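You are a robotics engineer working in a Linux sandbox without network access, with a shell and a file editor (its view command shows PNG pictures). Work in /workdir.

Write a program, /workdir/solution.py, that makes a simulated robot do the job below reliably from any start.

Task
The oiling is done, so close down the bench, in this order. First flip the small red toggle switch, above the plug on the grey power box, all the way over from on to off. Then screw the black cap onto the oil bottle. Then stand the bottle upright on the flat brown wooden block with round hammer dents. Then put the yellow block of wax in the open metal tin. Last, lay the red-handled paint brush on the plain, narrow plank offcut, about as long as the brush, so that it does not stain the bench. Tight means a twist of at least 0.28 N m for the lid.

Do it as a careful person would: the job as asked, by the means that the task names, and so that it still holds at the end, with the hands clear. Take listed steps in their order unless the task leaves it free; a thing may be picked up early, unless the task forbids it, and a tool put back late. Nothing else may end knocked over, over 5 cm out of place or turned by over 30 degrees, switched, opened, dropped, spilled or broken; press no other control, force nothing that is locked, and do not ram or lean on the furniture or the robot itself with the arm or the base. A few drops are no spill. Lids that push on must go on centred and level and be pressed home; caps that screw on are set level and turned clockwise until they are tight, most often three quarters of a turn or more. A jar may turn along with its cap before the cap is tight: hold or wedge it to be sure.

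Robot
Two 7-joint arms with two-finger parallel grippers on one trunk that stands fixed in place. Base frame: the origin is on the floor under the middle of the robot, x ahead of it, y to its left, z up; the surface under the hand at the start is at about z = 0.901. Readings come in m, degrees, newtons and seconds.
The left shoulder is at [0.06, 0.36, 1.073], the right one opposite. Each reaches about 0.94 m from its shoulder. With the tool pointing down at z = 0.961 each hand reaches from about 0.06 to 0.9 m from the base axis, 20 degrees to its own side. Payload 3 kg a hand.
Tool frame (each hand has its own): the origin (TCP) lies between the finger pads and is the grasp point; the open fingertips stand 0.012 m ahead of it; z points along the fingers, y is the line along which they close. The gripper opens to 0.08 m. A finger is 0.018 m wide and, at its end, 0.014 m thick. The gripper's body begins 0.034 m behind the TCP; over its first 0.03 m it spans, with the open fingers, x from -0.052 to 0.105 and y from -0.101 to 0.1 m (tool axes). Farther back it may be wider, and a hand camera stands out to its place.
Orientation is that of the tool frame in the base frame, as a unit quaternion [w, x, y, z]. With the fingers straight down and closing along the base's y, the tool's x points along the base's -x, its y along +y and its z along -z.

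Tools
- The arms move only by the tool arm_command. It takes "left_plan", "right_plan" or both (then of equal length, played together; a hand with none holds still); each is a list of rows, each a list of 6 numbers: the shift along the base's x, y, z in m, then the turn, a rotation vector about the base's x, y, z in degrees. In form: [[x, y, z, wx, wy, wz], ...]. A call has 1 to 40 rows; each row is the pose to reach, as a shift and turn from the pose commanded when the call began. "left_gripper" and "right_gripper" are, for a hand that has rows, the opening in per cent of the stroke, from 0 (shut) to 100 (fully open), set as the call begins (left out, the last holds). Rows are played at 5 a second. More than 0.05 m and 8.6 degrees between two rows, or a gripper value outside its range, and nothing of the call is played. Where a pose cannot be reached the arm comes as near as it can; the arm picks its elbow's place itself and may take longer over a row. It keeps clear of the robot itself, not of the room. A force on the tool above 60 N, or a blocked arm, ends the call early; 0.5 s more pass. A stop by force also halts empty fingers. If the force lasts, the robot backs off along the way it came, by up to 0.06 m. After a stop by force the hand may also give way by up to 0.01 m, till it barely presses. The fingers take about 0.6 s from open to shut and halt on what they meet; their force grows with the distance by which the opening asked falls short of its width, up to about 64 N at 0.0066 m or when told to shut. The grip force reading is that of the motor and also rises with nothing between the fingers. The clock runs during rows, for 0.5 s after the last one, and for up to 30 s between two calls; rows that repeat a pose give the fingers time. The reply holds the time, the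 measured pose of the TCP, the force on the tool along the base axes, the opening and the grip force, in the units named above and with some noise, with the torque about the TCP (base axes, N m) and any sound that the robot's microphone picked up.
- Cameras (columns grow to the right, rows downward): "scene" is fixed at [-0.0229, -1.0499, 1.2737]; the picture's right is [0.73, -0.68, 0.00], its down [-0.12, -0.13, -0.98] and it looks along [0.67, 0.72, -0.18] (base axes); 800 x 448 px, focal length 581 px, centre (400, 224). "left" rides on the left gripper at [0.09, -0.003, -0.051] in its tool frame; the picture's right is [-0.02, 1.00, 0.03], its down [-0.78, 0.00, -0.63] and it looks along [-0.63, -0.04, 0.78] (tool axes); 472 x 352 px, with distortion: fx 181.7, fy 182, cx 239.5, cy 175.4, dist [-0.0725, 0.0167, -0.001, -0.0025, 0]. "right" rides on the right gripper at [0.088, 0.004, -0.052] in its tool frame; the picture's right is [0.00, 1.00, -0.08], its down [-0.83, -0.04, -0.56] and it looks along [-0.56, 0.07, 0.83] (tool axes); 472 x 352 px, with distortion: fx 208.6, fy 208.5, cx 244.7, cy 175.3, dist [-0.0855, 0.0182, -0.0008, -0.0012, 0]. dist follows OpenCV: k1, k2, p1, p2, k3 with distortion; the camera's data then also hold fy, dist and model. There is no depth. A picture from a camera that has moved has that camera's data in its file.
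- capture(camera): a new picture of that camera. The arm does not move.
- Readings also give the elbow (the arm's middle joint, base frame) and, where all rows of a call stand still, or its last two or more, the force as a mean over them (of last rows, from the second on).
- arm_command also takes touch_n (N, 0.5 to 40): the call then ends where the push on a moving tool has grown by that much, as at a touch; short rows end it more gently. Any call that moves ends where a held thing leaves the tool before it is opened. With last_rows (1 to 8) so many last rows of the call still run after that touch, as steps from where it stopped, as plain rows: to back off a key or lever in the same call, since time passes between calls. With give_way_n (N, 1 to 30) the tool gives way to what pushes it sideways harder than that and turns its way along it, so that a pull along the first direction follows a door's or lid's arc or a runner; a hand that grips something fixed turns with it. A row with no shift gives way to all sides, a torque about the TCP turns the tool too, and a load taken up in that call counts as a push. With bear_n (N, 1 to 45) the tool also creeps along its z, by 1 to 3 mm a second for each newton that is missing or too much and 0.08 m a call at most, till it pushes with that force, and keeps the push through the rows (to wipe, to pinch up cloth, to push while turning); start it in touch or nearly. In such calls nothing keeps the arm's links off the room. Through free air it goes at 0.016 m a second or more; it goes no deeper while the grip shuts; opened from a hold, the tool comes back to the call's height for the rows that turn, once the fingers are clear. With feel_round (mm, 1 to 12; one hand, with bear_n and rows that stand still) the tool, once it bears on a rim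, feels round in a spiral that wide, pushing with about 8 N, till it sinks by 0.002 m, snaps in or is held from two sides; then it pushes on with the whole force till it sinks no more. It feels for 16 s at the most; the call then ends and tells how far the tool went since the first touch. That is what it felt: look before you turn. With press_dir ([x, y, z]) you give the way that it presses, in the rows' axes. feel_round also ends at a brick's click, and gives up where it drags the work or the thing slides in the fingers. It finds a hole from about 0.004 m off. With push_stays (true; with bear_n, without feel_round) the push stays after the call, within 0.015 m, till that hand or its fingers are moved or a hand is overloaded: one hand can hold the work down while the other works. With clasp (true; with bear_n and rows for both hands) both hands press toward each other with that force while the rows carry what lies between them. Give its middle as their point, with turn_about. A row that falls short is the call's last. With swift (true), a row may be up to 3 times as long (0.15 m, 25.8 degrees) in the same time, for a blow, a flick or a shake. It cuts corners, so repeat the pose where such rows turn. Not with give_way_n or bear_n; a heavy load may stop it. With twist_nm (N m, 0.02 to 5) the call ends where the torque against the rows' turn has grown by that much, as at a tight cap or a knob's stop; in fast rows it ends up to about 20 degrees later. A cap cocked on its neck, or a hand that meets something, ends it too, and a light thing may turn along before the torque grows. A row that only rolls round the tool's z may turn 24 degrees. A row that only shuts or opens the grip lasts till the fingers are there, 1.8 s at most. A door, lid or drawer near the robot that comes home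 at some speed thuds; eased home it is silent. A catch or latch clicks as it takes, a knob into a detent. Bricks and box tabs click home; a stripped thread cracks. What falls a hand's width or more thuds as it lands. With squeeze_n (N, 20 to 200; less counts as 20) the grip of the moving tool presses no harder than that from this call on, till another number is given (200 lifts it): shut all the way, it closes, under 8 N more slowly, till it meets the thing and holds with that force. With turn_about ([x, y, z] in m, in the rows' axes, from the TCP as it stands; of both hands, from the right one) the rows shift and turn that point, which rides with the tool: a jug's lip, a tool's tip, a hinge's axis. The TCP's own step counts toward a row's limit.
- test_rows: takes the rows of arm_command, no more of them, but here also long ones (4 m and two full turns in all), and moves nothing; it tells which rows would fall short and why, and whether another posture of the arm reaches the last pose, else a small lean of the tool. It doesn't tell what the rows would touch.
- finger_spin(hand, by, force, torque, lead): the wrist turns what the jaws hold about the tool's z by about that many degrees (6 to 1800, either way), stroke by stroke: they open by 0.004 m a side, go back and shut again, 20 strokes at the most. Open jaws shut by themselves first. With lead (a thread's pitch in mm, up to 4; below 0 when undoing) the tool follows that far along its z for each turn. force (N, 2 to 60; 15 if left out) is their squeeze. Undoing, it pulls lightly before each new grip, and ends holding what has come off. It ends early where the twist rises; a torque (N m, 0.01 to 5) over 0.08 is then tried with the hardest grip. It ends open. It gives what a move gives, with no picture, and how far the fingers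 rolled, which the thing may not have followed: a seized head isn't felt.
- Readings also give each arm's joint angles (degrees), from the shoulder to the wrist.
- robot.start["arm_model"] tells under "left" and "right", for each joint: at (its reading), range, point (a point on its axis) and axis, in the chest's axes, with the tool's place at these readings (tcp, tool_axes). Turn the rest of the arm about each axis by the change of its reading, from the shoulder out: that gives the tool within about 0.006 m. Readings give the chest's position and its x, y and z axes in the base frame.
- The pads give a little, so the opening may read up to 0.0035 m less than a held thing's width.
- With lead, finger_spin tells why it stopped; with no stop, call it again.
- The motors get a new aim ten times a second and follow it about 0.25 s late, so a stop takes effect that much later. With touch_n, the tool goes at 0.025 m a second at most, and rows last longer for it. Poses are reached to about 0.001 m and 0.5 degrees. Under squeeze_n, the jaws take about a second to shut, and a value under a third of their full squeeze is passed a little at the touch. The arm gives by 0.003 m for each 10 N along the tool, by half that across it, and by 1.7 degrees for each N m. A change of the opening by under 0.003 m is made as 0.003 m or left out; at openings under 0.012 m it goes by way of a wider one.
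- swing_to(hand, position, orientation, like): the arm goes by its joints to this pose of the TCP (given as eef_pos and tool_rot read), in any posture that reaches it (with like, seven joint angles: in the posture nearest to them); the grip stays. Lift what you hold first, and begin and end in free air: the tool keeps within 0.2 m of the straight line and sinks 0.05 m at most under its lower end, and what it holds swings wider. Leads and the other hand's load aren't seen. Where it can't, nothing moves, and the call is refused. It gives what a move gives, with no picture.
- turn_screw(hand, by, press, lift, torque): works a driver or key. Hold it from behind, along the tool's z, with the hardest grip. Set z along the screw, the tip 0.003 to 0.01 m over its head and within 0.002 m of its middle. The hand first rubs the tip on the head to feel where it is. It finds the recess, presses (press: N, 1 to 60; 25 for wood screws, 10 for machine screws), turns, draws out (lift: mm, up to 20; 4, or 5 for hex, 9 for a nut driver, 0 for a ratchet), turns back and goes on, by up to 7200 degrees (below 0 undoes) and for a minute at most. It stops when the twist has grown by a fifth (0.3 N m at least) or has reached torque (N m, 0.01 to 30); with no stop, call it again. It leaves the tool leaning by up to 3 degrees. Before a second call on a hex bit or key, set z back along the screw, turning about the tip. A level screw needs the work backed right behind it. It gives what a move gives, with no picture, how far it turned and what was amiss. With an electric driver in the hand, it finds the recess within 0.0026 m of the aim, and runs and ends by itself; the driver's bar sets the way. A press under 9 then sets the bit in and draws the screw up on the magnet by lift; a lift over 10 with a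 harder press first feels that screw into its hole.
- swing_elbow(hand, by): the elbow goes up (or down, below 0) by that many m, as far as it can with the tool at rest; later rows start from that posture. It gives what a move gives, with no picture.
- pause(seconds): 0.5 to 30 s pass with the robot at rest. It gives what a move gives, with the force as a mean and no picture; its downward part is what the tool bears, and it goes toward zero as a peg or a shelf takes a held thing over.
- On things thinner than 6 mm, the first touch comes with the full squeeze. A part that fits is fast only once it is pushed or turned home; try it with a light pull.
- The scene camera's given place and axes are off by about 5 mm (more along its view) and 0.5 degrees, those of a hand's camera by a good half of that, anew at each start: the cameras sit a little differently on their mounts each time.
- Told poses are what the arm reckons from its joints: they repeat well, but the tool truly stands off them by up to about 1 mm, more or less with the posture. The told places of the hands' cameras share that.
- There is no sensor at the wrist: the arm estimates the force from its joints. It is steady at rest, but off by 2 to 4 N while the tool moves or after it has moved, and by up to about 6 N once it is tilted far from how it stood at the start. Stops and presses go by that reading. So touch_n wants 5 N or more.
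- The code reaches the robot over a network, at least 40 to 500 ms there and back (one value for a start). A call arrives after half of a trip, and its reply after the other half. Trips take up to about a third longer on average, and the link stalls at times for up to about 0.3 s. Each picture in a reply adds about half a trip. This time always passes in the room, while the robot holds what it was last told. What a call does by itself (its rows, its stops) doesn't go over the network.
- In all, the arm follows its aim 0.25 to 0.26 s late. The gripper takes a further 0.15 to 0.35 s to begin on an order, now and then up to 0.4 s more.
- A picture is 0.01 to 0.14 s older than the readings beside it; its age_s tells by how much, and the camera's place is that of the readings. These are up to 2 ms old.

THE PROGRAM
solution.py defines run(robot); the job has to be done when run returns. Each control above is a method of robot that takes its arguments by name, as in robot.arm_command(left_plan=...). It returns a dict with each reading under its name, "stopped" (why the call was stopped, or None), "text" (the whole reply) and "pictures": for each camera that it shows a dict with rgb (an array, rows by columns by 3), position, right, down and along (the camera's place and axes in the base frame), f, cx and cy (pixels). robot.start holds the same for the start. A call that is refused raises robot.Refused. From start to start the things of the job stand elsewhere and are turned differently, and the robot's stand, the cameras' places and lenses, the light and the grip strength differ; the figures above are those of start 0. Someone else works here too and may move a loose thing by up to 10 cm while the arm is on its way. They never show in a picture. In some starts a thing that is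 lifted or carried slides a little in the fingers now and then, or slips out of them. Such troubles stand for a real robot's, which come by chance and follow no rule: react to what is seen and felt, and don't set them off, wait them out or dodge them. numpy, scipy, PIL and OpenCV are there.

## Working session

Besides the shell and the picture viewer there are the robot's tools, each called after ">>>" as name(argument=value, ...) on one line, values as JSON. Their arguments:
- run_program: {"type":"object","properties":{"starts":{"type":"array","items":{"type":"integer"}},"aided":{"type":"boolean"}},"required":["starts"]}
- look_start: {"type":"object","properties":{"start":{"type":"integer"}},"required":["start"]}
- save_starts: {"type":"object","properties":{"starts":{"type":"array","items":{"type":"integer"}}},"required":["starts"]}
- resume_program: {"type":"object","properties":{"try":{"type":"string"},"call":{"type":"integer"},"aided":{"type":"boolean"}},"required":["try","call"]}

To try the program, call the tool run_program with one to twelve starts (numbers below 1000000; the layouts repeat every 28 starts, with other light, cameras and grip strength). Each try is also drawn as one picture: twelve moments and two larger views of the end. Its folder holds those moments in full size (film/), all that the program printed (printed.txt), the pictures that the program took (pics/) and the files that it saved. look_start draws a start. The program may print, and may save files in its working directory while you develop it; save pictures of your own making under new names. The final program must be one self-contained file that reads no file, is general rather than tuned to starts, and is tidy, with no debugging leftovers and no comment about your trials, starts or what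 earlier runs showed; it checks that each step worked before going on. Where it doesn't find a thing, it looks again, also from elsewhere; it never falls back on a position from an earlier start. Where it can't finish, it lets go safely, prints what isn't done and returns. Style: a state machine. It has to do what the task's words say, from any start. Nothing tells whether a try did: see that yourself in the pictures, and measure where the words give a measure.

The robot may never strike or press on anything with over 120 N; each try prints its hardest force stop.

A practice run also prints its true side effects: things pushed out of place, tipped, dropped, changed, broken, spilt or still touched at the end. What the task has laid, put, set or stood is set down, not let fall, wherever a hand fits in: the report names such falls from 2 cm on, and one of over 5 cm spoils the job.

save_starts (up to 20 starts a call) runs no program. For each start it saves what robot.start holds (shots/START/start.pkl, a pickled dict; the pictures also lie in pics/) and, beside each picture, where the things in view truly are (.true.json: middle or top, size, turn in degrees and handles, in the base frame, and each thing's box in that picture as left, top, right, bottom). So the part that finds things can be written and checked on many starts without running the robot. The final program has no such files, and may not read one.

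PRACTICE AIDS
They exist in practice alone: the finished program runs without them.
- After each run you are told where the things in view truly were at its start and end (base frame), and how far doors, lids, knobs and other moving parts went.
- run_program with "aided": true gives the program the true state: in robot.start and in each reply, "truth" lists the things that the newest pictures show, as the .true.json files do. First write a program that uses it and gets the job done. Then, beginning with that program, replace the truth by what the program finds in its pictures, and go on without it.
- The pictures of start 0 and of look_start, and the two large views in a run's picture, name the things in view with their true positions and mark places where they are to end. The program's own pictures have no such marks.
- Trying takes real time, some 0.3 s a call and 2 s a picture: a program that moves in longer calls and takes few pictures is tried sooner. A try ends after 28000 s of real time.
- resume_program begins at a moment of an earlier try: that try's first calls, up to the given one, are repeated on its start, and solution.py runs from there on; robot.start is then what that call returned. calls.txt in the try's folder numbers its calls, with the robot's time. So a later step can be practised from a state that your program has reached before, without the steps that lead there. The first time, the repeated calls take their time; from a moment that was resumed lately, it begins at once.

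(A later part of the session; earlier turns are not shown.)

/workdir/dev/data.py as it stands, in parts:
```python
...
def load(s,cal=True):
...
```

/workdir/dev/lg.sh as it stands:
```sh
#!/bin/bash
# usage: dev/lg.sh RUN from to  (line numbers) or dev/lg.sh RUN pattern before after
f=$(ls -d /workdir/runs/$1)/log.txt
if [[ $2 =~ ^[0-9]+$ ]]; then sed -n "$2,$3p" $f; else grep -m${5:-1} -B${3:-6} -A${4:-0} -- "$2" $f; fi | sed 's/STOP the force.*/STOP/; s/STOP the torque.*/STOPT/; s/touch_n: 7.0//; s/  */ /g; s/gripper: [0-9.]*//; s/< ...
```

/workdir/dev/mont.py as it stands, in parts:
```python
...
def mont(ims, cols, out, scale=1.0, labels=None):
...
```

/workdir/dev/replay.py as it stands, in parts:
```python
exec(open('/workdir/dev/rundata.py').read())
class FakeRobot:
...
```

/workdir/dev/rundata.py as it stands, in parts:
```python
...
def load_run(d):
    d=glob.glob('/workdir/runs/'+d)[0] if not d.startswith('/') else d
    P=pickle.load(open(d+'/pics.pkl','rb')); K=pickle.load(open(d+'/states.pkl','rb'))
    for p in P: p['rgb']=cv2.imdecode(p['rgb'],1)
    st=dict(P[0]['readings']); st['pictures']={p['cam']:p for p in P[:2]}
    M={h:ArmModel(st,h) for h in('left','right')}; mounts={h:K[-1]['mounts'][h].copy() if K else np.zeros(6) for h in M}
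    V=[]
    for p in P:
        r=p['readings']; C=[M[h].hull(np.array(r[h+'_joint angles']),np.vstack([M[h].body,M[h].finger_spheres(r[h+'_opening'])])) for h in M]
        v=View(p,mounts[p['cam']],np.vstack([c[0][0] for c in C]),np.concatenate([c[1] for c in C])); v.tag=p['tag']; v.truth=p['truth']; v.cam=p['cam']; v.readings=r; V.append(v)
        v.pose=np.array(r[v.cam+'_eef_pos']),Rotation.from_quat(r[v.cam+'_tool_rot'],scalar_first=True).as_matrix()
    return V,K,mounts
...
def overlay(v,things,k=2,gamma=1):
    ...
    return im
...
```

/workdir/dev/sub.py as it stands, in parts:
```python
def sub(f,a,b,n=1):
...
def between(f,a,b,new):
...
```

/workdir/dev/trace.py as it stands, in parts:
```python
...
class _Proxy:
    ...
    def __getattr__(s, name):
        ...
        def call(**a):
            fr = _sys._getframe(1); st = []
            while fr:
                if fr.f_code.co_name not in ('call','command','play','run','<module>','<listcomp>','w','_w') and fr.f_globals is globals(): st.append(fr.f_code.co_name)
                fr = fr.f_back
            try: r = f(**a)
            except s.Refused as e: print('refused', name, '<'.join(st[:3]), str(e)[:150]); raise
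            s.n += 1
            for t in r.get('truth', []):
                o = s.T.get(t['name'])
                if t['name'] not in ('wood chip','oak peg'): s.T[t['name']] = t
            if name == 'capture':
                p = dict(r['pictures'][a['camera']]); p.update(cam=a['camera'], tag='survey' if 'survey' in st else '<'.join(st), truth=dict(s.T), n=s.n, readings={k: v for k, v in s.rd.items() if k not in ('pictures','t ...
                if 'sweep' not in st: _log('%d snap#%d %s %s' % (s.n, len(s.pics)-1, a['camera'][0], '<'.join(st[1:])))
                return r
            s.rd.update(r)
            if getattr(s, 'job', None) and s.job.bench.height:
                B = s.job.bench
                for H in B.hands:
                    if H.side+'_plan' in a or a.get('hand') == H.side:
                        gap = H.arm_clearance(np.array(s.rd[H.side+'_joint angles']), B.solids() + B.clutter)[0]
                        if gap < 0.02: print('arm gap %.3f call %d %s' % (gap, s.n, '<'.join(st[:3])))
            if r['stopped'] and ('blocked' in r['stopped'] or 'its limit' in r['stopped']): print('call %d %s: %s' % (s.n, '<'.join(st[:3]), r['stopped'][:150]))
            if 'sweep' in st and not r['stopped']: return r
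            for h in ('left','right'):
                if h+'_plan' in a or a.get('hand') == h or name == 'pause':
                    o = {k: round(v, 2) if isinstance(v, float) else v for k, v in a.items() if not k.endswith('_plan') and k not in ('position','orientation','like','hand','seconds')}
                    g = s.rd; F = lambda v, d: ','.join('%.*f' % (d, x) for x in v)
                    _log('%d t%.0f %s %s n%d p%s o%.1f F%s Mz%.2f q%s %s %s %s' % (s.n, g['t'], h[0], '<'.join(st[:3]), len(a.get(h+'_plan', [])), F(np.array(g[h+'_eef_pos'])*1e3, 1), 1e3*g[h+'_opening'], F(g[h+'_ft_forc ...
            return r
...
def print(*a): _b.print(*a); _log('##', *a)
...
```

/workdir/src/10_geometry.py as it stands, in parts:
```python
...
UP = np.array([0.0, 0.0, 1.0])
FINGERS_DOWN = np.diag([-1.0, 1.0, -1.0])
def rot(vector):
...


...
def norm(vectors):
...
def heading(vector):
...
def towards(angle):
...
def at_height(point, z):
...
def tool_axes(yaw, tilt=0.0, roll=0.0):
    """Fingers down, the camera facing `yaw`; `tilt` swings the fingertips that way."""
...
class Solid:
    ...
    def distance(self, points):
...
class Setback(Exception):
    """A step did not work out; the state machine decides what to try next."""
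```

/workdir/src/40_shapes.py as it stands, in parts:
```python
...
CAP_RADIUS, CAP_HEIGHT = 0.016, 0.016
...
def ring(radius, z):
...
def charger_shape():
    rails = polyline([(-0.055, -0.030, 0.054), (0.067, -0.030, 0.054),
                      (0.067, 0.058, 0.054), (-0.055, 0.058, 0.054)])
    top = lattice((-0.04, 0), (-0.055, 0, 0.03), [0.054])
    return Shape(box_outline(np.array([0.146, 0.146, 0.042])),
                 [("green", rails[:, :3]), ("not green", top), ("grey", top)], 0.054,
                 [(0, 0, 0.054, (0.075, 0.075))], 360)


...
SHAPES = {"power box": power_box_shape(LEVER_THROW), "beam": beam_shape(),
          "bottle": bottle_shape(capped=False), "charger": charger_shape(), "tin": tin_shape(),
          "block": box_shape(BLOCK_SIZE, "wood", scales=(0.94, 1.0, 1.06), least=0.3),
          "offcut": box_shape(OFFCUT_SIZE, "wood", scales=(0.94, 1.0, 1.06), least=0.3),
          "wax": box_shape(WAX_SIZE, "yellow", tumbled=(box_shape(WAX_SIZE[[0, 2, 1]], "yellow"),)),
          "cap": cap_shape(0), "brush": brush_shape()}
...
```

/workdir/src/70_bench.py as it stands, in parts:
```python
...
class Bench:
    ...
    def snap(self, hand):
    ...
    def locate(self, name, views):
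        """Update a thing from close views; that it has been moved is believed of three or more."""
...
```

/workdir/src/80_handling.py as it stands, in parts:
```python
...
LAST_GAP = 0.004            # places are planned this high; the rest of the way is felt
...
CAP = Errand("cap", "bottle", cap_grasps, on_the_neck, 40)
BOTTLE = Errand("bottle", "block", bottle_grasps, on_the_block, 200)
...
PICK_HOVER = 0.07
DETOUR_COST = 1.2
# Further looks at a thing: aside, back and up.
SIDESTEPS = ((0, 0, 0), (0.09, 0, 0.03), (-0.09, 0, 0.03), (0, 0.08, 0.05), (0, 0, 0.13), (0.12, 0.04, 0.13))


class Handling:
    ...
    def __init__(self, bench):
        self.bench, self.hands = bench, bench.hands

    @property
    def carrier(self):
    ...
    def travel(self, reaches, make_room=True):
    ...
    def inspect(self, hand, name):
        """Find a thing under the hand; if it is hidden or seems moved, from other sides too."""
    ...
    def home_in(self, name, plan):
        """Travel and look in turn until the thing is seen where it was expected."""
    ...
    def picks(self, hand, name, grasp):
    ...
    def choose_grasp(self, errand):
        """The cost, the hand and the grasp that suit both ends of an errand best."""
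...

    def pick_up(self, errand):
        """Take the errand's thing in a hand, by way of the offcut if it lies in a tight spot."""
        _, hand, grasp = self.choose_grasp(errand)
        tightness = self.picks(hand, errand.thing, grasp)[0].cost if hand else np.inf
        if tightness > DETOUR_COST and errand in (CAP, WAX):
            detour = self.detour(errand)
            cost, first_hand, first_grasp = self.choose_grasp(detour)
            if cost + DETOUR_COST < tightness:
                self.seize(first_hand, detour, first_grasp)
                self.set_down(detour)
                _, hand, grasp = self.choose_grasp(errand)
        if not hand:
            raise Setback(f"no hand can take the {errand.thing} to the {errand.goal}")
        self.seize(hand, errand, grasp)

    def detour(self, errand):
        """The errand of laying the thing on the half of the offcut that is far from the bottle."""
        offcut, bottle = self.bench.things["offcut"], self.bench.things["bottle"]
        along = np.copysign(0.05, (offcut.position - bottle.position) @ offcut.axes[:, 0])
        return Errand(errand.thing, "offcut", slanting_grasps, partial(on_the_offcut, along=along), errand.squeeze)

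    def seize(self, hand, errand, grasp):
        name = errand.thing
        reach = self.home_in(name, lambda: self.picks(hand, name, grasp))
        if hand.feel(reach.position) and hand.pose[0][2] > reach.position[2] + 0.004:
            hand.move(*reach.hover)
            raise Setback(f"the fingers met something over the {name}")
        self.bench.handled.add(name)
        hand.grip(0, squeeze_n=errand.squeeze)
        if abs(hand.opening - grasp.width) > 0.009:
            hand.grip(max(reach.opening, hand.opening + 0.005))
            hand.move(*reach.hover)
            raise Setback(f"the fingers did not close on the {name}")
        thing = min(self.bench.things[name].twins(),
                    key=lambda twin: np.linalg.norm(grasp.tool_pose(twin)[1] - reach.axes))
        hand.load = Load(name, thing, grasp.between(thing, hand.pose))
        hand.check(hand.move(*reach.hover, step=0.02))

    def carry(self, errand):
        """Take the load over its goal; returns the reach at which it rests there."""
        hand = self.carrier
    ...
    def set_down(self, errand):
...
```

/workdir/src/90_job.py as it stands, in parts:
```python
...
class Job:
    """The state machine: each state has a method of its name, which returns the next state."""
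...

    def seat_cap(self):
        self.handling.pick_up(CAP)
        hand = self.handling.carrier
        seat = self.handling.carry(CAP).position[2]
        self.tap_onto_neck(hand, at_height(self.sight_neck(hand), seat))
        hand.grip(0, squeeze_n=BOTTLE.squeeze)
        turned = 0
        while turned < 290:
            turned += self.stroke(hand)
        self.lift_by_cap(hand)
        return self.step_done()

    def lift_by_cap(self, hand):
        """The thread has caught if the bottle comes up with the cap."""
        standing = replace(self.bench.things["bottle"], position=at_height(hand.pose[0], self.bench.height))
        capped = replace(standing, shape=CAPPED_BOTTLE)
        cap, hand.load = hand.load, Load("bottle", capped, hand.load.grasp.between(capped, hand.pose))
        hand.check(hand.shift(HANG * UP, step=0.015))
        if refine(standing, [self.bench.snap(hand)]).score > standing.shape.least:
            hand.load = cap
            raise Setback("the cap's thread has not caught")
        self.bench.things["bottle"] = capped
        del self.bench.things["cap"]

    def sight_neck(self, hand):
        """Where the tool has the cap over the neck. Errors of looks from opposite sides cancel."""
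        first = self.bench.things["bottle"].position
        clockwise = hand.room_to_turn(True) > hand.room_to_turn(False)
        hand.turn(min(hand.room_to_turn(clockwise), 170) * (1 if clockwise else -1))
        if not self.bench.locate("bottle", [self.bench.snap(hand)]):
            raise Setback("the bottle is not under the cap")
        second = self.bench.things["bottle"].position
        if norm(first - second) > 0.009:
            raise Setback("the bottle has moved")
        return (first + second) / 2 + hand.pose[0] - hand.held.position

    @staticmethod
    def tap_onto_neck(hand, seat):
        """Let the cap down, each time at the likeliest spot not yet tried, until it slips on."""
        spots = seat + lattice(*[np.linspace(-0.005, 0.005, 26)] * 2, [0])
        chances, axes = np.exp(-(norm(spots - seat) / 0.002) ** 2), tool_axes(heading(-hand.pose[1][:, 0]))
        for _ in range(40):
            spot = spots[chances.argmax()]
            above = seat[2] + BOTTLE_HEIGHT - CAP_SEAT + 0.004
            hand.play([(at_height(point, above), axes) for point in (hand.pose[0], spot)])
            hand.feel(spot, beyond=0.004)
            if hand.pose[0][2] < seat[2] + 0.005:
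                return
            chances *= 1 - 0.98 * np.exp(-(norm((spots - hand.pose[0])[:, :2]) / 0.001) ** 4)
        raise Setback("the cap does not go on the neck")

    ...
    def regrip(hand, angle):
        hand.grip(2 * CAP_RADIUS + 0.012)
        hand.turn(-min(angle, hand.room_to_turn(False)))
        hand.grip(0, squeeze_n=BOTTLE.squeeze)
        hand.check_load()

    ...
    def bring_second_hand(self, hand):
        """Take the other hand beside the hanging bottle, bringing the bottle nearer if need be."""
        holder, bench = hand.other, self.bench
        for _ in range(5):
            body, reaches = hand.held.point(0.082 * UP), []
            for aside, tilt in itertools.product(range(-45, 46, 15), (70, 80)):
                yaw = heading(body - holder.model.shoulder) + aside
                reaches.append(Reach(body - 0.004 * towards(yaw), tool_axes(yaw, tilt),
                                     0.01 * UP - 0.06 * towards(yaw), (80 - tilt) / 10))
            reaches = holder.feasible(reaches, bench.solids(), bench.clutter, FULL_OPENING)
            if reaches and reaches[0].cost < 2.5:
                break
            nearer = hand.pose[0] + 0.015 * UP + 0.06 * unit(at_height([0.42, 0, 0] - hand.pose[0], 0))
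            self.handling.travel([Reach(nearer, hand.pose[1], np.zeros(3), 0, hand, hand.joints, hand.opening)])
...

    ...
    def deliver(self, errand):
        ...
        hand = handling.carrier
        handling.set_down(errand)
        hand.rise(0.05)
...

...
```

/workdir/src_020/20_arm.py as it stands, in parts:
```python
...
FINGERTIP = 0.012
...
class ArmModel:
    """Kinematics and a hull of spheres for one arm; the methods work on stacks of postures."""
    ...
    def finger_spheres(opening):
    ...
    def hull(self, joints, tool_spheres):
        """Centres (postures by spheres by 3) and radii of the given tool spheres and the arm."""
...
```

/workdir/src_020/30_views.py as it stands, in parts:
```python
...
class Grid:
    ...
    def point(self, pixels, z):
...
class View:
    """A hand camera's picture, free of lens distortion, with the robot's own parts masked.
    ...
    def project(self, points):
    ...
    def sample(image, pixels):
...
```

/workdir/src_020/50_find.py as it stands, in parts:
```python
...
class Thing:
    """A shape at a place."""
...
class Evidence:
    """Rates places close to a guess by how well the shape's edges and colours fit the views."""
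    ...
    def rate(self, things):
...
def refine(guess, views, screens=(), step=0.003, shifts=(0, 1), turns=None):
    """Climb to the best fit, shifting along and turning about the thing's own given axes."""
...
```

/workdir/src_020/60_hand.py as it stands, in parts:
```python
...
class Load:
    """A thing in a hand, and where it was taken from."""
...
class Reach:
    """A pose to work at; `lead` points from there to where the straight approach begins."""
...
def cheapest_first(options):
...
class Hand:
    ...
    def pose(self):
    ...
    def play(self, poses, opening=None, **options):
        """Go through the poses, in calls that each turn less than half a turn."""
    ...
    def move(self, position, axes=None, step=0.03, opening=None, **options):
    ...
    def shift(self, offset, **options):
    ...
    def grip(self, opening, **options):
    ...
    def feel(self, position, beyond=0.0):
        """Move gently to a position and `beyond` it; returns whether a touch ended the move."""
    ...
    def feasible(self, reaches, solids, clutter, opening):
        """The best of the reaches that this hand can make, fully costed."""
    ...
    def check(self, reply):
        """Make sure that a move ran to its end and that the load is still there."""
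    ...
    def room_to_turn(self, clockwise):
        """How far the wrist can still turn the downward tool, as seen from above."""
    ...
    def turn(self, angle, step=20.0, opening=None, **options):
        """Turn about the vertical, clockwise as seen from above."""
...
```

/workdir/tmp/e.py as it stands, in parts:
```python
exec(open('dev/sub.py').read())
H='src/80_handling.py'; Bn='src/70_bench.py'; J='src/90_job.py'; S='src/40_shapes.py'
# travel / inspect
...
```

```bash
cd /workdir && ls -d runs/*_start3 runs/*_start5 runs/*_start8; for r in 014_start3 014_start5; do cat runs/$r/printed.txt | head -5; grep -m1 -B2 -A4 'squeeze_n' runs/$r/log.txt | cut -c1-160; done; grep -n 'snap#' runs/021_start5/log.txt | grep -v survey | head -12; python - <<'E'
import pickle
P=pickle.load(open('runs/021_start5/pics.pkl','rb')); last=None
for i,p in enumerate(P):
    t=p['truth'].get('lid')
    if t and (t['centre'],t.get('tilt'))!=last: last=(t['centre'],t.get('tilt')); print(i,last,t.get('foot_top_z'))
E
```

```text
runs/009_start3
runs/009_start5
runs/014_start3
runs/014_start5
runs/014_start8
runs/015_start8
runs/016_start8
runs/017_start8
runs/021_start3
runs/021_start5
STOW_WAX: the hand does not come to rest at the tin
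STOW_WAX: the wax does not come to rest on the tin
Not done: put the wax in the tin; lay the brush on the offcut
29 t42 r go<travel<home_in n1 p566.0,-348.8,986.5 o54.2 F2,2,2 Mz-0.01 q-6,-1,7,133,-0,48,46 gripper: 67.5  
30 t46 r feel<pick_up<seat_cap n11 p565.5,-348.3,917.1 o54.2 F-0,2,2 Mz0.10 q touch_n: 7.0  
31 t48 r grip<pick_up<seat_cap n1 p565.5,-348.3,917.0 o30.4 F-0,2,2 Mz0.10 q squeeze_n: 40, gripper: 0.0  
32 t50 r move<pick_up<seat_cap n4 p565.6,-347.9,987.3 o30.4 F1,3,-1 Mz-0.11 q   
33 t52 r go<travel<home_in n10 p633.6,-63.6,1115.7 o30.4 F1,-1,1 Mz0.19 q8,17,23,91,-7,73,76   
34 snap#15 r inspect<home_in<carry<seat_cap
   grasp [-0.2 -0.1 15.1] [ -0.1  -0.1 -44.8] held [ 633.8  -63.4 1100.6] yaw-0 s0.43  true [ 633.  -63. 1108.] yaw-17.0
STOW_WAX: the tin is not where it was
STOW_WAX: there is no free way to the work
Not done: put the wax in the tin; lay the brush on the offcut
29 t47 r go<travel<home_in n1 p533.8,-209.3,984.6 o53.8 F-2,-1,-0 Mz0.00 q17,-2,1,135,0,48,62 gripper: 67.5  
30 t51 r feel<pick_up<seat_cap n12 p533.0,-208.7,915.4 o53.8 F-2,-0,2 Mz0.01 q touch_n: 7.0  
31 t53 r grip<pick_up<seat_cap n1 p533.0,-208.7,915.3 o30.7 F-2,-0,2 Mz0.00 q squeeze_n: 40, gripper: 0.0  
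32 t54 r move<pick_up<seat_cap n4 p533.0,-208.7,984.8 o30.7 F-1,-0,-0 Mz-0.07 q   
33 t57 r go<travel<home_in n9 p749.8,-67.1,1114.4 o30.7 F-1,0,-1 Mz-0.22 q21,42,4,49,-2,88,69   
34 snap#15 r inspect<home_in<carry<seat_cap
   grasp [ 0.   0.1 15.2] [  0.    0.2 -44.9] held [ 749.9  -67.2 1099.2] yaw-0 s0.48  true [ 750.  -68. 1105.] yaw-37.0
7:21 snap#12 r inspect<home_in<switch_off
14:27 snap#13 r switch_off
18:29 snap#14 r inspect<home_in<seize<pick_up<seat_cap
33:55 snap#27 r inspect<home_in<seize<pick_up<seat_cap
40:61 snap#28 r inspect<home_in<carry<seat_cap
45:64 snap#29 r sight_neck<seat_cap
140:171 snap#42 r inspect<home_in<seize<pick_up<seat_cap
158:200 snap#55 r inspect<home_in<seize<pick_up<seat_cap
167:208 snap#56 r inspect<home_in<carry<seat_cap
173:212 snap#57 r sight_neck<seat_cap
193:231 snap#58 r lift_by_cap<seat_cap
213:250 snap#59 r inspect<home_in<seize<pick_up<deliver<stand_bottle
0 ([0.532, -0.21, 0.907], 0) [0.899, 0.915]
15 ([0.544, -0.254, 0.907], 180) [0.899, 0.915]
28 ([0.75, -0.067, 1.106], 180) [1.098, 1.114]
29 ([0.748, -0.066, 1.107], 180) [1.098, 1.115]
30 ([0.541, -0.252, 0.907], 180) [0.899, 0.915]
43 ([0.611, -0.203, 0.907], 0) [0.899, 0.915]
56 ([0.749, -0.067, 1.101], 0) [1.093, 1.109]
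57 ([0.751, -0.067, 1.102], 1) [1.094, 1.11]
58 ([0.756, -0.069, 1.118], 0) [1.11, 1.126]
59 ([0.757, -0.07, 1.063], 0) [1.055, 1.071]
60 ([0.667, 0.088, 1.122], 0) [1.114, 1.13]
61 ([0.726, 0.047, 1.153], 0) [1.145, 1.161]
62 ([0.67, 0.087, 1.088], 0) [1.08, 1.096]
```

```bash
cd /workdir && cat dev/crop.py | head -20; python dev/rundata.py 021_start5:27,28,55,56
```

```text
exec(open('/workdir/dev/data.py').read())
def crop(v,th,R=None,draw=True,size=200,others=()):
    pts=th.point(th.shape.outline[:,:3]); px=v.project(pts); c=(px.max(0)+px.min(0))/2; R=R or max(12,0.75*np.ptp(px,axis=0).max())
    k=size/(2*R); A=np.array([[k,0,size/2-k*c[0]],[0,k,size/2-k*c[1]]])
    im=cv2.warpAffine(cv2.cvtColor((v.rgb*(0.6+0.4*v.clear[...,None])).clip(0,255).astype(np.uint8),cv2.COLOR_RGB2BGR),A,(size,size),flags=cv2.INTER_CUBIC)
    if draw:
      for t,col in [(th,(0,255,0))]+[(o,(255,0,255)) for o in others]:
        for view,points,*_ in Evidence(t,[v]).parts:
            for q in v.project(t.point(points))@A[:,:2].T+A[:,2]: cv2.circle(im,(int(q[0]+.5),int(q[1]+.5)),0,col,-1)
    return im
if __name__=='__main__' and sys.argv[0].endswith('crop.py'):
    n=sys.argv[1]; ims=[]; L=[]
    for s in map(int,sys.argv[2:]):
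        V,T,z,m,mid=load(s); tt=true_thing(n,T,z)
        for v in V:
            e=Evidence(tt,[v])
            if e.parts and v.tag in('survey',NAMES[n]): ims.append(crop(v,tt)); L.append('%d %.2f %.2f'%(s,e.rate([tt])[0],e.colours(tt)))
    mont(ims,9,'/workdir/tmp/a.png',1,L)
```

View /workdir/tmp/a.png

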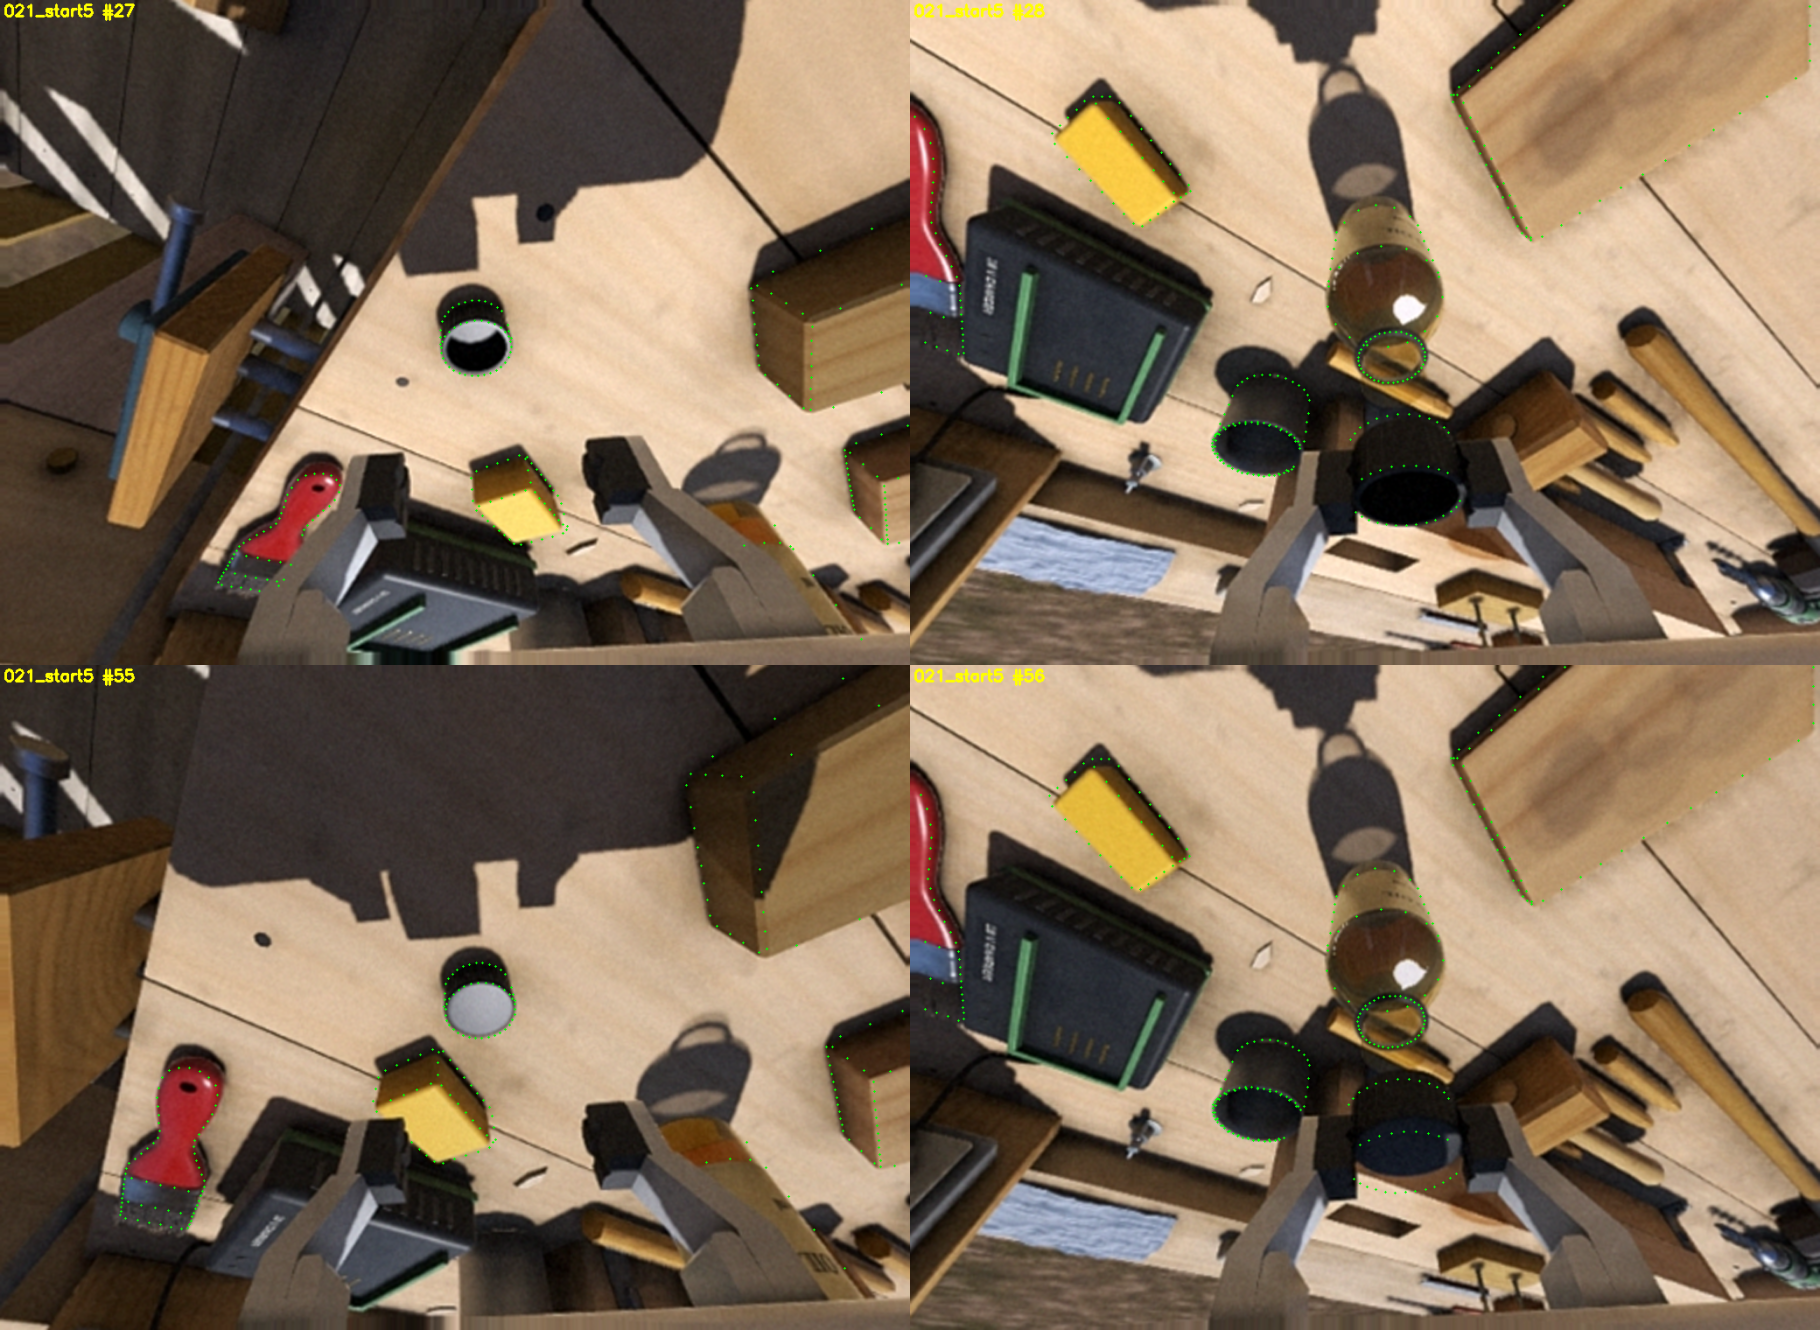

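```bash
cd /workdir && dev/lg.sh 021_start2 'fingers met' 7 0 | cut -c1-170; i=$(grep -m1 -B7 'fingers met' runs/021_start2/log.txt | grep -o 'snap#[0-9]*' | tail -1 | tr -d 'snap#'); python - <<E
exec(open('dev/rundata.py').read())
ims=[]
for r,ii in (('021_start2',[$i]),('021_start9',[-5])):
    V,K,m=load_run(r)
    for i in ii:
        i%=len(V); k=[k for k in K if k['pic']<=i][-1]
        ims.append(overlay(V[i],[Thing(SHAPES[n],*k['things'][n]) for n in ('brush','charger','offcut')])); print(V[i].truth['paint brush'])
mont(ims,2,'tmp/a.png',0.75,['2','9'])
E
```

```text
180 t345 l _dropping<go<try_travel n22 p670.5,202.0,1003.0 o52.1 F-0,-0,1 Mz0.13 q-9,12,25,120,-29,32,-131  
181 t346 l _dropping<go<try_travel n2 p676.8,182.5,981.2 o52.1 F-1,1,1 Mz-0.08 q-13,16,29,122,-33,22,-142  
182 snap#52 l seize<pick_up<deliver<lay_brush
 locate brush True [755.3 174.3 893.9] yaw-3 s0.31 true [754. 175. 903.] yaw-3.0
183 t348 l _dropping<go<try_travel n1 p677.4,177.7,980.9 o52.1 F-0,-1,2 Mz-0.03 q-13,17,29,121,-33,23,-141  
184 t350 l _dropping<feel<seize n11 p677.3,177.7,949.4 o52.1 F-1,-1,2 Mz0.14 q STOP
185 t351 l _dropping<move<seize n2 p677.7,178.5,980.0 o52.1 F-0,-1,-1 Mz0.03 q 
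## LAY_BRUSH: the fingers met something over the brush
{'name': 'paint brush', 'centre': [0.754, 0.175, 0.903], 'size': [0.22, 0.051, 0.017], 'yaw': -3.0, 'tilt': 0, 'foot_top_z': [0.895, 0.912], 'handles': [[0.69, 0.179, 0.903]]}
{'name': 'paint brush', 'centre': [0.482, -0.237, 0.904], 'size': [0.22, 0.051, 0.017], 'yaw': 6.0, 'tilt': 0, 'foot_top_z': [0.895, 0.912], 'handles': [[0.418, -0.244, 0.903]]}
```

View /workdir/tmp/a.png

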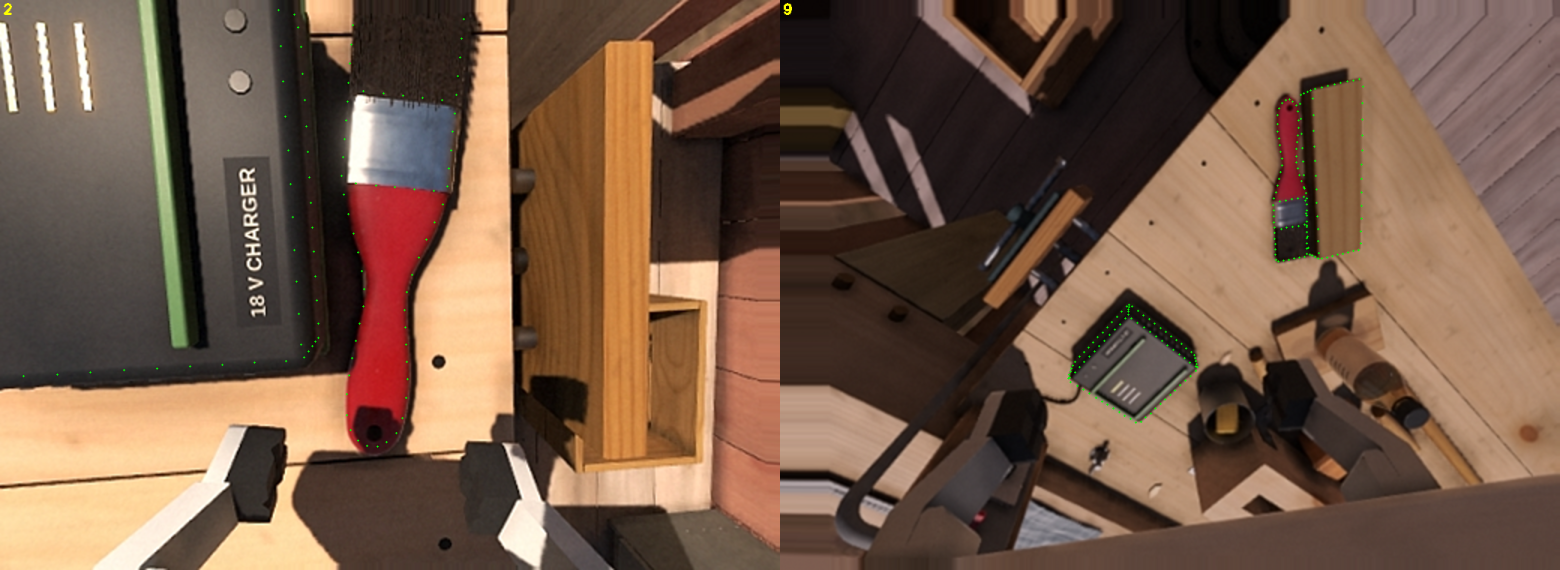

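```bash
cd /workdir && cat > dev/t_cap.py <<'E'
exec(open('/workdir/dev/rundata.py').read())
def one(d,sel):
    P=pickle.load(open(d+'/pics.pkl','rb')); K=pickle.load(open(d+'/states.pkl','rb'))
    st=dict(P[0]['readings']); st['pictures']={p['cam']:p for p in P[:2]}
    M={h:ArmModel(st,h) for h in('left','right')}
    for i,p in enumerate(P):
        k=[k for k in K if k['pic']==i]
        if k and sel(p,k[-1]):
            p['rgb']=cv2.imdecode(p['rgb'],1); r=p['readings']; C=[M[h].hull(np.array(r[h+'_joint angles']),np.vstack([M[h].body,M[h].finger_spheres(r[h+'_opening'])])) for h in M]
            yield i,p,k[-1],View(p,K[-1]['mounts'][p['cam']],np.vstack([c[0][0] for c in C]),np.concatenate([c[1] for c in C]))
if sys.argv[0].endswith('t_cap.py'):
  for pat in sys.argv[1:]:
    for d in sorted(glob.glob('/workdir/runs/'+pat)):
        out=[]
        for i,p,k,v in one(d,lambda p,k:'cap' in k['held'] and 'set_down' not in p['tag']):
            cap=Thing(SHAPES['cap'],*k['held']['cap'])
            s=refine(cap,[v],shifts=(2,))
            g=v.rgb.mean(axis=2); e=heading((v.position-cap.position)@cap.axes)
            top=np.median(v.sample(g,v.project(s.point(np.vstack([ring(r,CAP_HEIGHT) for r in(.004,.007,.01)])))))
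            wall=np.median(v.sample(g,v.project(s.point([CAP_RADIUS*towards(e+a)+z*UP for a in range(-40,41,10) for z in(.004,.008,.012)]))))
            t=p['truth'].get('lid')
            out.append('dz%.1f%s s%.2f/%.2f %.0f/%.0f%s'%(1e3*(s.position-cap.position)[2],'(%.0f)'%(1e3*(t['foot_top_z'][0]-cap.position[2])) if t else '',s.score,Evidence(s,[v]).rate([s])[0],top,wall,' FLIP' if t and t['tilt']>90 else ''))
        print(d[14:].replace('_start',':'),' | '.join(out))
E
python dev/t_cap.py '018*' '019*' '02*'
python - <<'E'
import pickle,glob,numpy as np
E=[]
for d in sorted(glob.glob('runs/01[89]*')+glob.glob('runs/021*')):
    P=pickle.load(open(d+'/pics.pkl','rb')); K=pickle.load(open(d+'/states.pkl','rb'))
    t=P[-1]['truth'].get('battery charger')
    if t: p,a,_=K[0]['things']['charger']; E.append(((np.array(t['centre'])-p)@a)[:2]*1e3)
print(np.round(E).astype(int).tolist(), t)
E
```

```text
018:17 dz0.3(0) s0.32/0.52 24/24 | dz1.3(1) s0.34/0.45 20/25
018:18 dz-0.1(-1) s0.21/0.28 25/20 | dz-0.4(-1) s0.33/0.42 18/28
018:19 dz-0.2(-0) s0.21/0.31 31/25 | dz0.1(-0) s0.26/0.35 24/30
018:2 dz0.1(0) s0.16/0.23 23/21 | dz0.2(-0) s0.27/0.37 25/27
018:20 dz0.6(-0) s0.22/0.29 24/19 | dz-0.8(0) s0.15/0.21 30/30
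018:22 dz0.0(0) s0.31/0.38 24/23 | dz0.9(0) s0.34/0.43 17/23
018:24 dz0.2(-1) s0.25/0.35 34/25 | dz0.1(-1) s0.37/0.47 25/32
018:25 dz1.8(2) s0.25/0.43 30/19 | dz0.7(1) s0.32/0.43 27/24
018:27 dz0.1(-1) s0.19/0.27 18/14 | dz0.3(-1) s0.18/0.28 13/24
018:36 dz-0.7(-2) s0.20/0.26 20/28 | dz-0.9(-2) s0.27/0.32 32/22
018:4 dz1.0(-1) s0.20/0.26 22/31 | dz1.2(0) s0.18/0.23 22/20
018:49 dz-0.2(-0) s0.19/0.35 17/17 | dz0.0(1) s0.33/0.42 23/16
019:28 dz2.2(4) s0.20/0.34 27/21 | dz1.4(3) s0.49/0.62 18/17
019:29 dz0.1(0) s0.33/0.44 26/21 | dz-1.1(0) s0.32/0.44 29/30
019:31 dz-0.6(-1) s0.26/0.37 22/17 | dz-1.0(-2) s0.34/0.46 18/27
019:33 dz0.0(-1) s0.14/0.24 28/19 | dz0.3(-0) s0.29/0.34 19/24
019:34 dz-0.4(-0) s0.32/0.41 23/19 | dz0.1(0) s0.20/0.29 27/29
019:35 dz-0.8(-1) s0.46/0.56 25/24 | dz-3.1(-3) s0.26/0.41 29/36
019:37 dz0.0(-1) s0.22/0.33 34/25 | dz-0.4(-0) s0.34/0.42 24/27
019:45 dz-0.3(-3) s0.21/0.32 34/21 | dz-0.6(-4) s0.30/0.41 18/23
019:46 dz0.8(-0) s0.28/0.40 29/26 | dz-0.8(-1) s0.30/0.40 24/36
019:52 dz0.9(-1) s0.19/0.24 32/28 | dz-0.4(0) s0.29/0.36 21/31
019:64 dz-1.0(-2) s0.21/0.38 21/17 | dz0.1(-2) s0.31/0.37 18/23
019:77 dz0.8(2) s0.23/0.41 28/26 | dz0.2(2) s0.36/0.47 24/17
020:100 dz-0.4 s0.34/0.41 27/20 | dz-0.3 s0.25/0.35 29/35
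020:101 dz0.3 s0.20/0.36 25/20 | dz0.2 s0.22/0.28 23/26
020:102 dz0.6 s0.28/0.36 27/20 | dz0.0 s0.31/0.42 20/29
020:103 dz0.1 s0.18/0.29 25/21 | dz-0.2 s0.31/0.42 20/26
020:104 dz-0.3 s0.28/0.42 26/23 | dz-0.4 s0.32/0.45 33/33
020:105 dz0.0 s0.29/0.43 20/22 | dz0.8 s0.41/0.51 19/15
020:106 dz-1.3 s0.22/0.37 27/23 | dz-0.9 s0.30/0.38 22/28
020:107 dz-1.2 s0.24/0.33 24/19 | dz-0.6 s0.25/0.38 26/24
020:108 dz-0.2 s0.23/0.30 28/24 | dz0.2 s0.23/0.26 20/30
020:109 dz0.2 s0.14/0.21 37/22 | dz-1.2 s0.21/0.31 22/27
020:110 dz-1.0 s0.22/0.29 26/22 | dz-1.1 s0.28/0.39 27/26
020:111 dz0.1 s0.24/0.36 18/16 | dz0.4 s0.21/0.30 14/27
021:0 dz-0.1(1) s0.20/0.28 19/19 | dz0.2(0) s0.34/0.43 14/19
021:1 dz-0.4(-1) s0.18/0.26 24/17 | dz-2.0(-1) s0.20/0.31 27/28
021:2 dz1.0(1) s0.22/0.30 25/20 | dz0.8(0) s0.16/0.20 19/26
021:3 dz-0.1(-0) s0.30/0.40 27/24 | dz-0.9(0) s0.23/0.41 37/39
021:5 dz-0.4(0) s0.17/0.30 2/21 FLIP | dz-1.4(-1) s0.25/0.37 2/31 FLIP | dz-4.3(-5) s0.20/0.31 24/18 | dz-5.6(-5) s0.27/0.34 28/28
021:6 dz-0.3(0) s0.30/0.38 26/23 | dz0.7(0) s0.18/0.27 31/35
021:7 dz-0.2(-1) s0.39/0.50 23/19 | dz0.0(0) s0.31/0.47 23/27
021:9 dz0.3(0) s0.19/0.38 24/20 | dz-2.3(-1) s0.32/0.48 15/23
[[-3, 1], [-2, 0], [-2, 0], [-2, -1], [-2, 0], [-2, 1], [-4, -1], [-4, 0], [-1, -1], [-1, 0], [-1, -1], [-1, -1], [-4, -2], [-5, -1], [-4, -1], [17, -1], [-4, -1], [-3, -2], [-4, -1], [-1, 2], [-3, -1], [0, 0], [-3, -1], [-4, 0], [-3, -1], [-2, -1], [-2, -1], [-5, -1], [-2, -1], [-5, -1], [-5, -1], [-4, 0]] {'name': 'battery charger', 'centre': [0.743, -0.486, 0.922], 'size': [0.15, 0.15, 0.054], 'yaw': -46.0, 'tilt': 0, 'foot_top_z': [0.895, 0.949]}
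```

```bash
cd /workdir && python - <<'E'
exec(open('dev/sub.py').read())
H='src/80_handling.py'; J='src/90_job.py'; B='src/70_bench.py'; S='src/40_shapes.py'
sub(S,'[(0, 0, 0.054, (0.075, 0.075))], 360)','[(-0.003, 0, 0.054, (0.079, 0.076))], 360)')
sub(H,'''        self.bench, self.hands = bench, bench.hands
''','''        self.bench, self.hands = bench, bench.hands
        self.fumbled = None
''')
between(H,'    def pick_up(self, errand):','    def detour(','''    def pick_up(self, errand):
        """Take the errand's thing in a hand, first getting it into the open if need be."""
        name = errand.thing
        _, hand, grasp = self.choose_grasp(errand)
        tightness = self.picks(hand, name, grasp)[0].cost if hand else np.inf
        if tightness > DETOUR_COST and name in ("cap", "wax") and name != self.fumbled:
            detour = self.detour(errand)
            cost, first_hand, first_grasp = self.choose_grasp(detour)
            if cost + DETOUR_COST < tightness:
                self.seize(first_hand, detour, first_grasp)
                self.set_down(detour)
                _, hand, grasp = self.choose_grasp(errand)
        if name != "bottle" and (name == self.fumbled or not hand):
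            self.drag_free(name)
            _, hand, grasp = self.choose_grasp(errand)
        if not hand:
            raise Setback(f"no hand can take the {name} to the {errand.goal}")
        self.seize(hand, errand, grasp)

    def drag_free(self, name):
        """Press the shut fingers on a thing and draw it to where there is more room."""
        bench, solids = self.bench, self.bench.solids(name)

        def presses():
            spot = bench.things[name].solids()[0].top + LAST_GAP * UP
            turns = [tool_axes(yaw, tilt) for yaw in range(0, 360, 15) for tilt in (0, 15, -30)]
            reaches = [Reach(spot - FINGERTIP * axes[:, 2], axes, PICK_HOVER * UP, 2 * abs(axes[2, 0]))
                       for axes in turns]
            return cheapest_first(reach for hand in self.hands
                                  for reach in hand.feasible(reaches, solids, bench.clutter, 0))

        self.fumbled = None
        reach = self.home_in(name, presses)
        hand, thing = reach.hand, bench.things[name]
        way = max((DRAG * towards(angle) for angle in range(0, 360, 15)),
                  key=lambda way: min(solid.distance(thing.solids()[0].top + way) for solid in solids))
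        if hand.feel(reach.position, beyond=0.012):
            position, axes = hand.pose
            hand.play([(position - 0.004 * UP + share * way, axes) for share in np.linspace(0, 1, 8)])
            thing.position = thing.position + way / 2
        hand.check(hand.shift(PICK_HOVER * UP))
        self.inspect(hand, name)

    def turn_over(self, errand):
        """Let the other hand take the load from the opposite side and lay it on the offcut."""
        giver, bench = self.carrier, self.bench
        taker, load = giver.other, giver.load
        (_, _, top, _), = load.origin.shape.solids
        wide = load.grasp.width + 0.022
        meeting, facing = at_height(MIDWAY, bench.height + 0.36), tool_axes(90 * giver.model.mirror, 90)
        self.travel(giver.feasible([Reach(meeting, facing @ rot(roll * UP), np.zeros(3))
                                    for roll in range(0, 360, 45)], bench.solids(), bench.clutter, wide))
        position, axes = giver.pose
        reaches = [Reach(position + (2 * load.grasp.position[2] - top) * axes[:, 2],
                         axes @ FINGERS_DOWN @ rot(roll * UP), 0.06 * axes[:, 2]) for roll in (-90, 90)]
        reach = self.travel(taker.feasible(reaches, bench.solids(), bench.clutter, wide))
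        taker.check(taker.move(reach.position, step=0.01))
        taker.grip(0, squeeze_n=errand.squeeze)
        if abs(taker.opening - load.grasp.width) < 0.009:
            giver.load, taker.load = None, load
        empty = self.carrier.other
        empty.grip(wide)
        empty.check(empty.shift(-0.08 * empty.pose[1][:, 2], step=0.02))
        if empty is taker:
            raise Setback(f"the second hand did not get hold of the {load.name}")
        self.set_down(self.detour(errand))

''')
sub(H,'''        if hand.feel(reach.position) and hand.pose''','''        self.fumbled = name
        if hand.feel(reach.position) and hand.pose''')
sub(H,'''        hand.load = Load(name, thing, grasp.between(thing, hand.pose))''','''        hand.load, self.fumbled = Load(name, thing, grasp.between(thing, hand.pose)), None''')
sub(H,'DETOUR_COST = 1.2\n','DETOUR_COST = 1.2\nDRAG = 0.03\nMIDWAY = np.array([0.42, 0.0, 0.0])     # where both hands work at ease\n')
sub(J,'at_height([0.42, 0, 0] - hand.pose[0], 0)','at_height(MIDWAY - hand.pose[0], 0)')
between(J,'    def seat_cap(self):','        hand.grip(0, squeeze_n=BOTTLE.squeeze)\n        turned','''    def seat_cap(self):
        handling = self.handling
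        handling.pick_up(CAP)
        if self.cap_is_upside_down(handling.carrier):
            handling.turn_over(CAP)
            handling.pick_up(CAP)
        hand, seat = handling.carrier, handling.carry(CAP).position[2]
        over_neck, slide = self.sight_neck(hand)
        self.tap_onto_neck(hand, at_height(over_neck, seat + slide))
        if slide:
            hand.grip(2 * CAP_RADIUS + CAP.slack)
            hand.move(at_height(hand.pose[0], seat))
''')
sub(J,'2 * CAP_RADIUS + 0.012','2 * CAP_RADIUS + CAP.slack')
sub(J,'    def lift_by_cap(self, hand):','''    def cap_is_upside_down(self, hand):
        """Its hollow looks far darker than its wall; its top does not."""
        view, cap = self.bench.snap(hand), hand.held
        near = heading((view.position - cap.position) @ cap.axes)
        wall = [CAP_RADIUS * towards(near + angle) + CAP_HEIGHT / 2 * UP for angle in range(-40, 41, 5)]
        top, side = (np.median(view.sample(view.rgb, view.project(cap.point(points))))
                     for points in (ring(0.006, CAP_HEIGHT), wall))
        return top < 0.3 * side

    def lift_by_cap(self, hand):''')
between(J,'    def sight_neck(self, hand):','    @staticmethod\n    def tap_onto_neck','''    def sight_neck(self, hand):
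        """Where the tool has the cap over the neck, and how far the cap has slid down.

        The neck is seen from opposite sides, so that the errors of the two looks cancel."""
        first = self.bench.things["bottle"].position
        clockwise = hand.room_to_turn(True) > hand.room_to_turn(False)
        hand.check(hand.turn(min(hand.room_to_turn(clockwise), 170) * (1 if clockwise else -1)))
        views, cap = [self.bench.snap(hand)], hand.held
        if not self.bench.locate("bottle", views):
            raise Setback("the bottle is not under the cap")
        second = self.bench.things["bottle"].position
        if norm(first - second) > 0.009:
            raise Setback("the bottle has moved")
        slide = (cap.position - refine(cap, views, shifts=(2,)).position)[2]
        return (first + second) / 2 + hand.pose[0] - cap.position, slide * (slide > 0.003)

''')
sub(J,'CAP_SEAT + 0.004\n','CAP_SEAT + 0.0055\n')
E
cat > dev/x_flip.py <<'E'

# dev: turns the cap upside down first; drags wax and brush once
_seat = Job.seat_cap; _once = []
def _flip_first(self):
    if not _once:
        _once.append(1); self.handling.pick_up(CAP); self.handling.turn_over(CAP); raise Setback('TEST flipped')
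    return _seat(self)
Job.seat_cap = _flip_first
_up = Job.cap_is_upside_down
def _upd(self, hand):
    r = _up(self, hand); print('upside down', r, _P.T.get('lid', {}).get('tilt')); return r
Job.cap_is_upside_down = _upd
_del = Job.deliver
def _drag(self, e):
    if e is not BOTTLE and e.thing not in _once: _once.append(e.thing); self.handling.fumbled = e.thing
    return _del(self, e)
Job.deliver = _drag
E
sed -i "s/'<listcomp>','w','_w'/'<listcomp>','w','_w','_dropping','try_travel'/" dev/trace.py; dev/b.sh dev/x_flip.py
```

```text
(no output)
```

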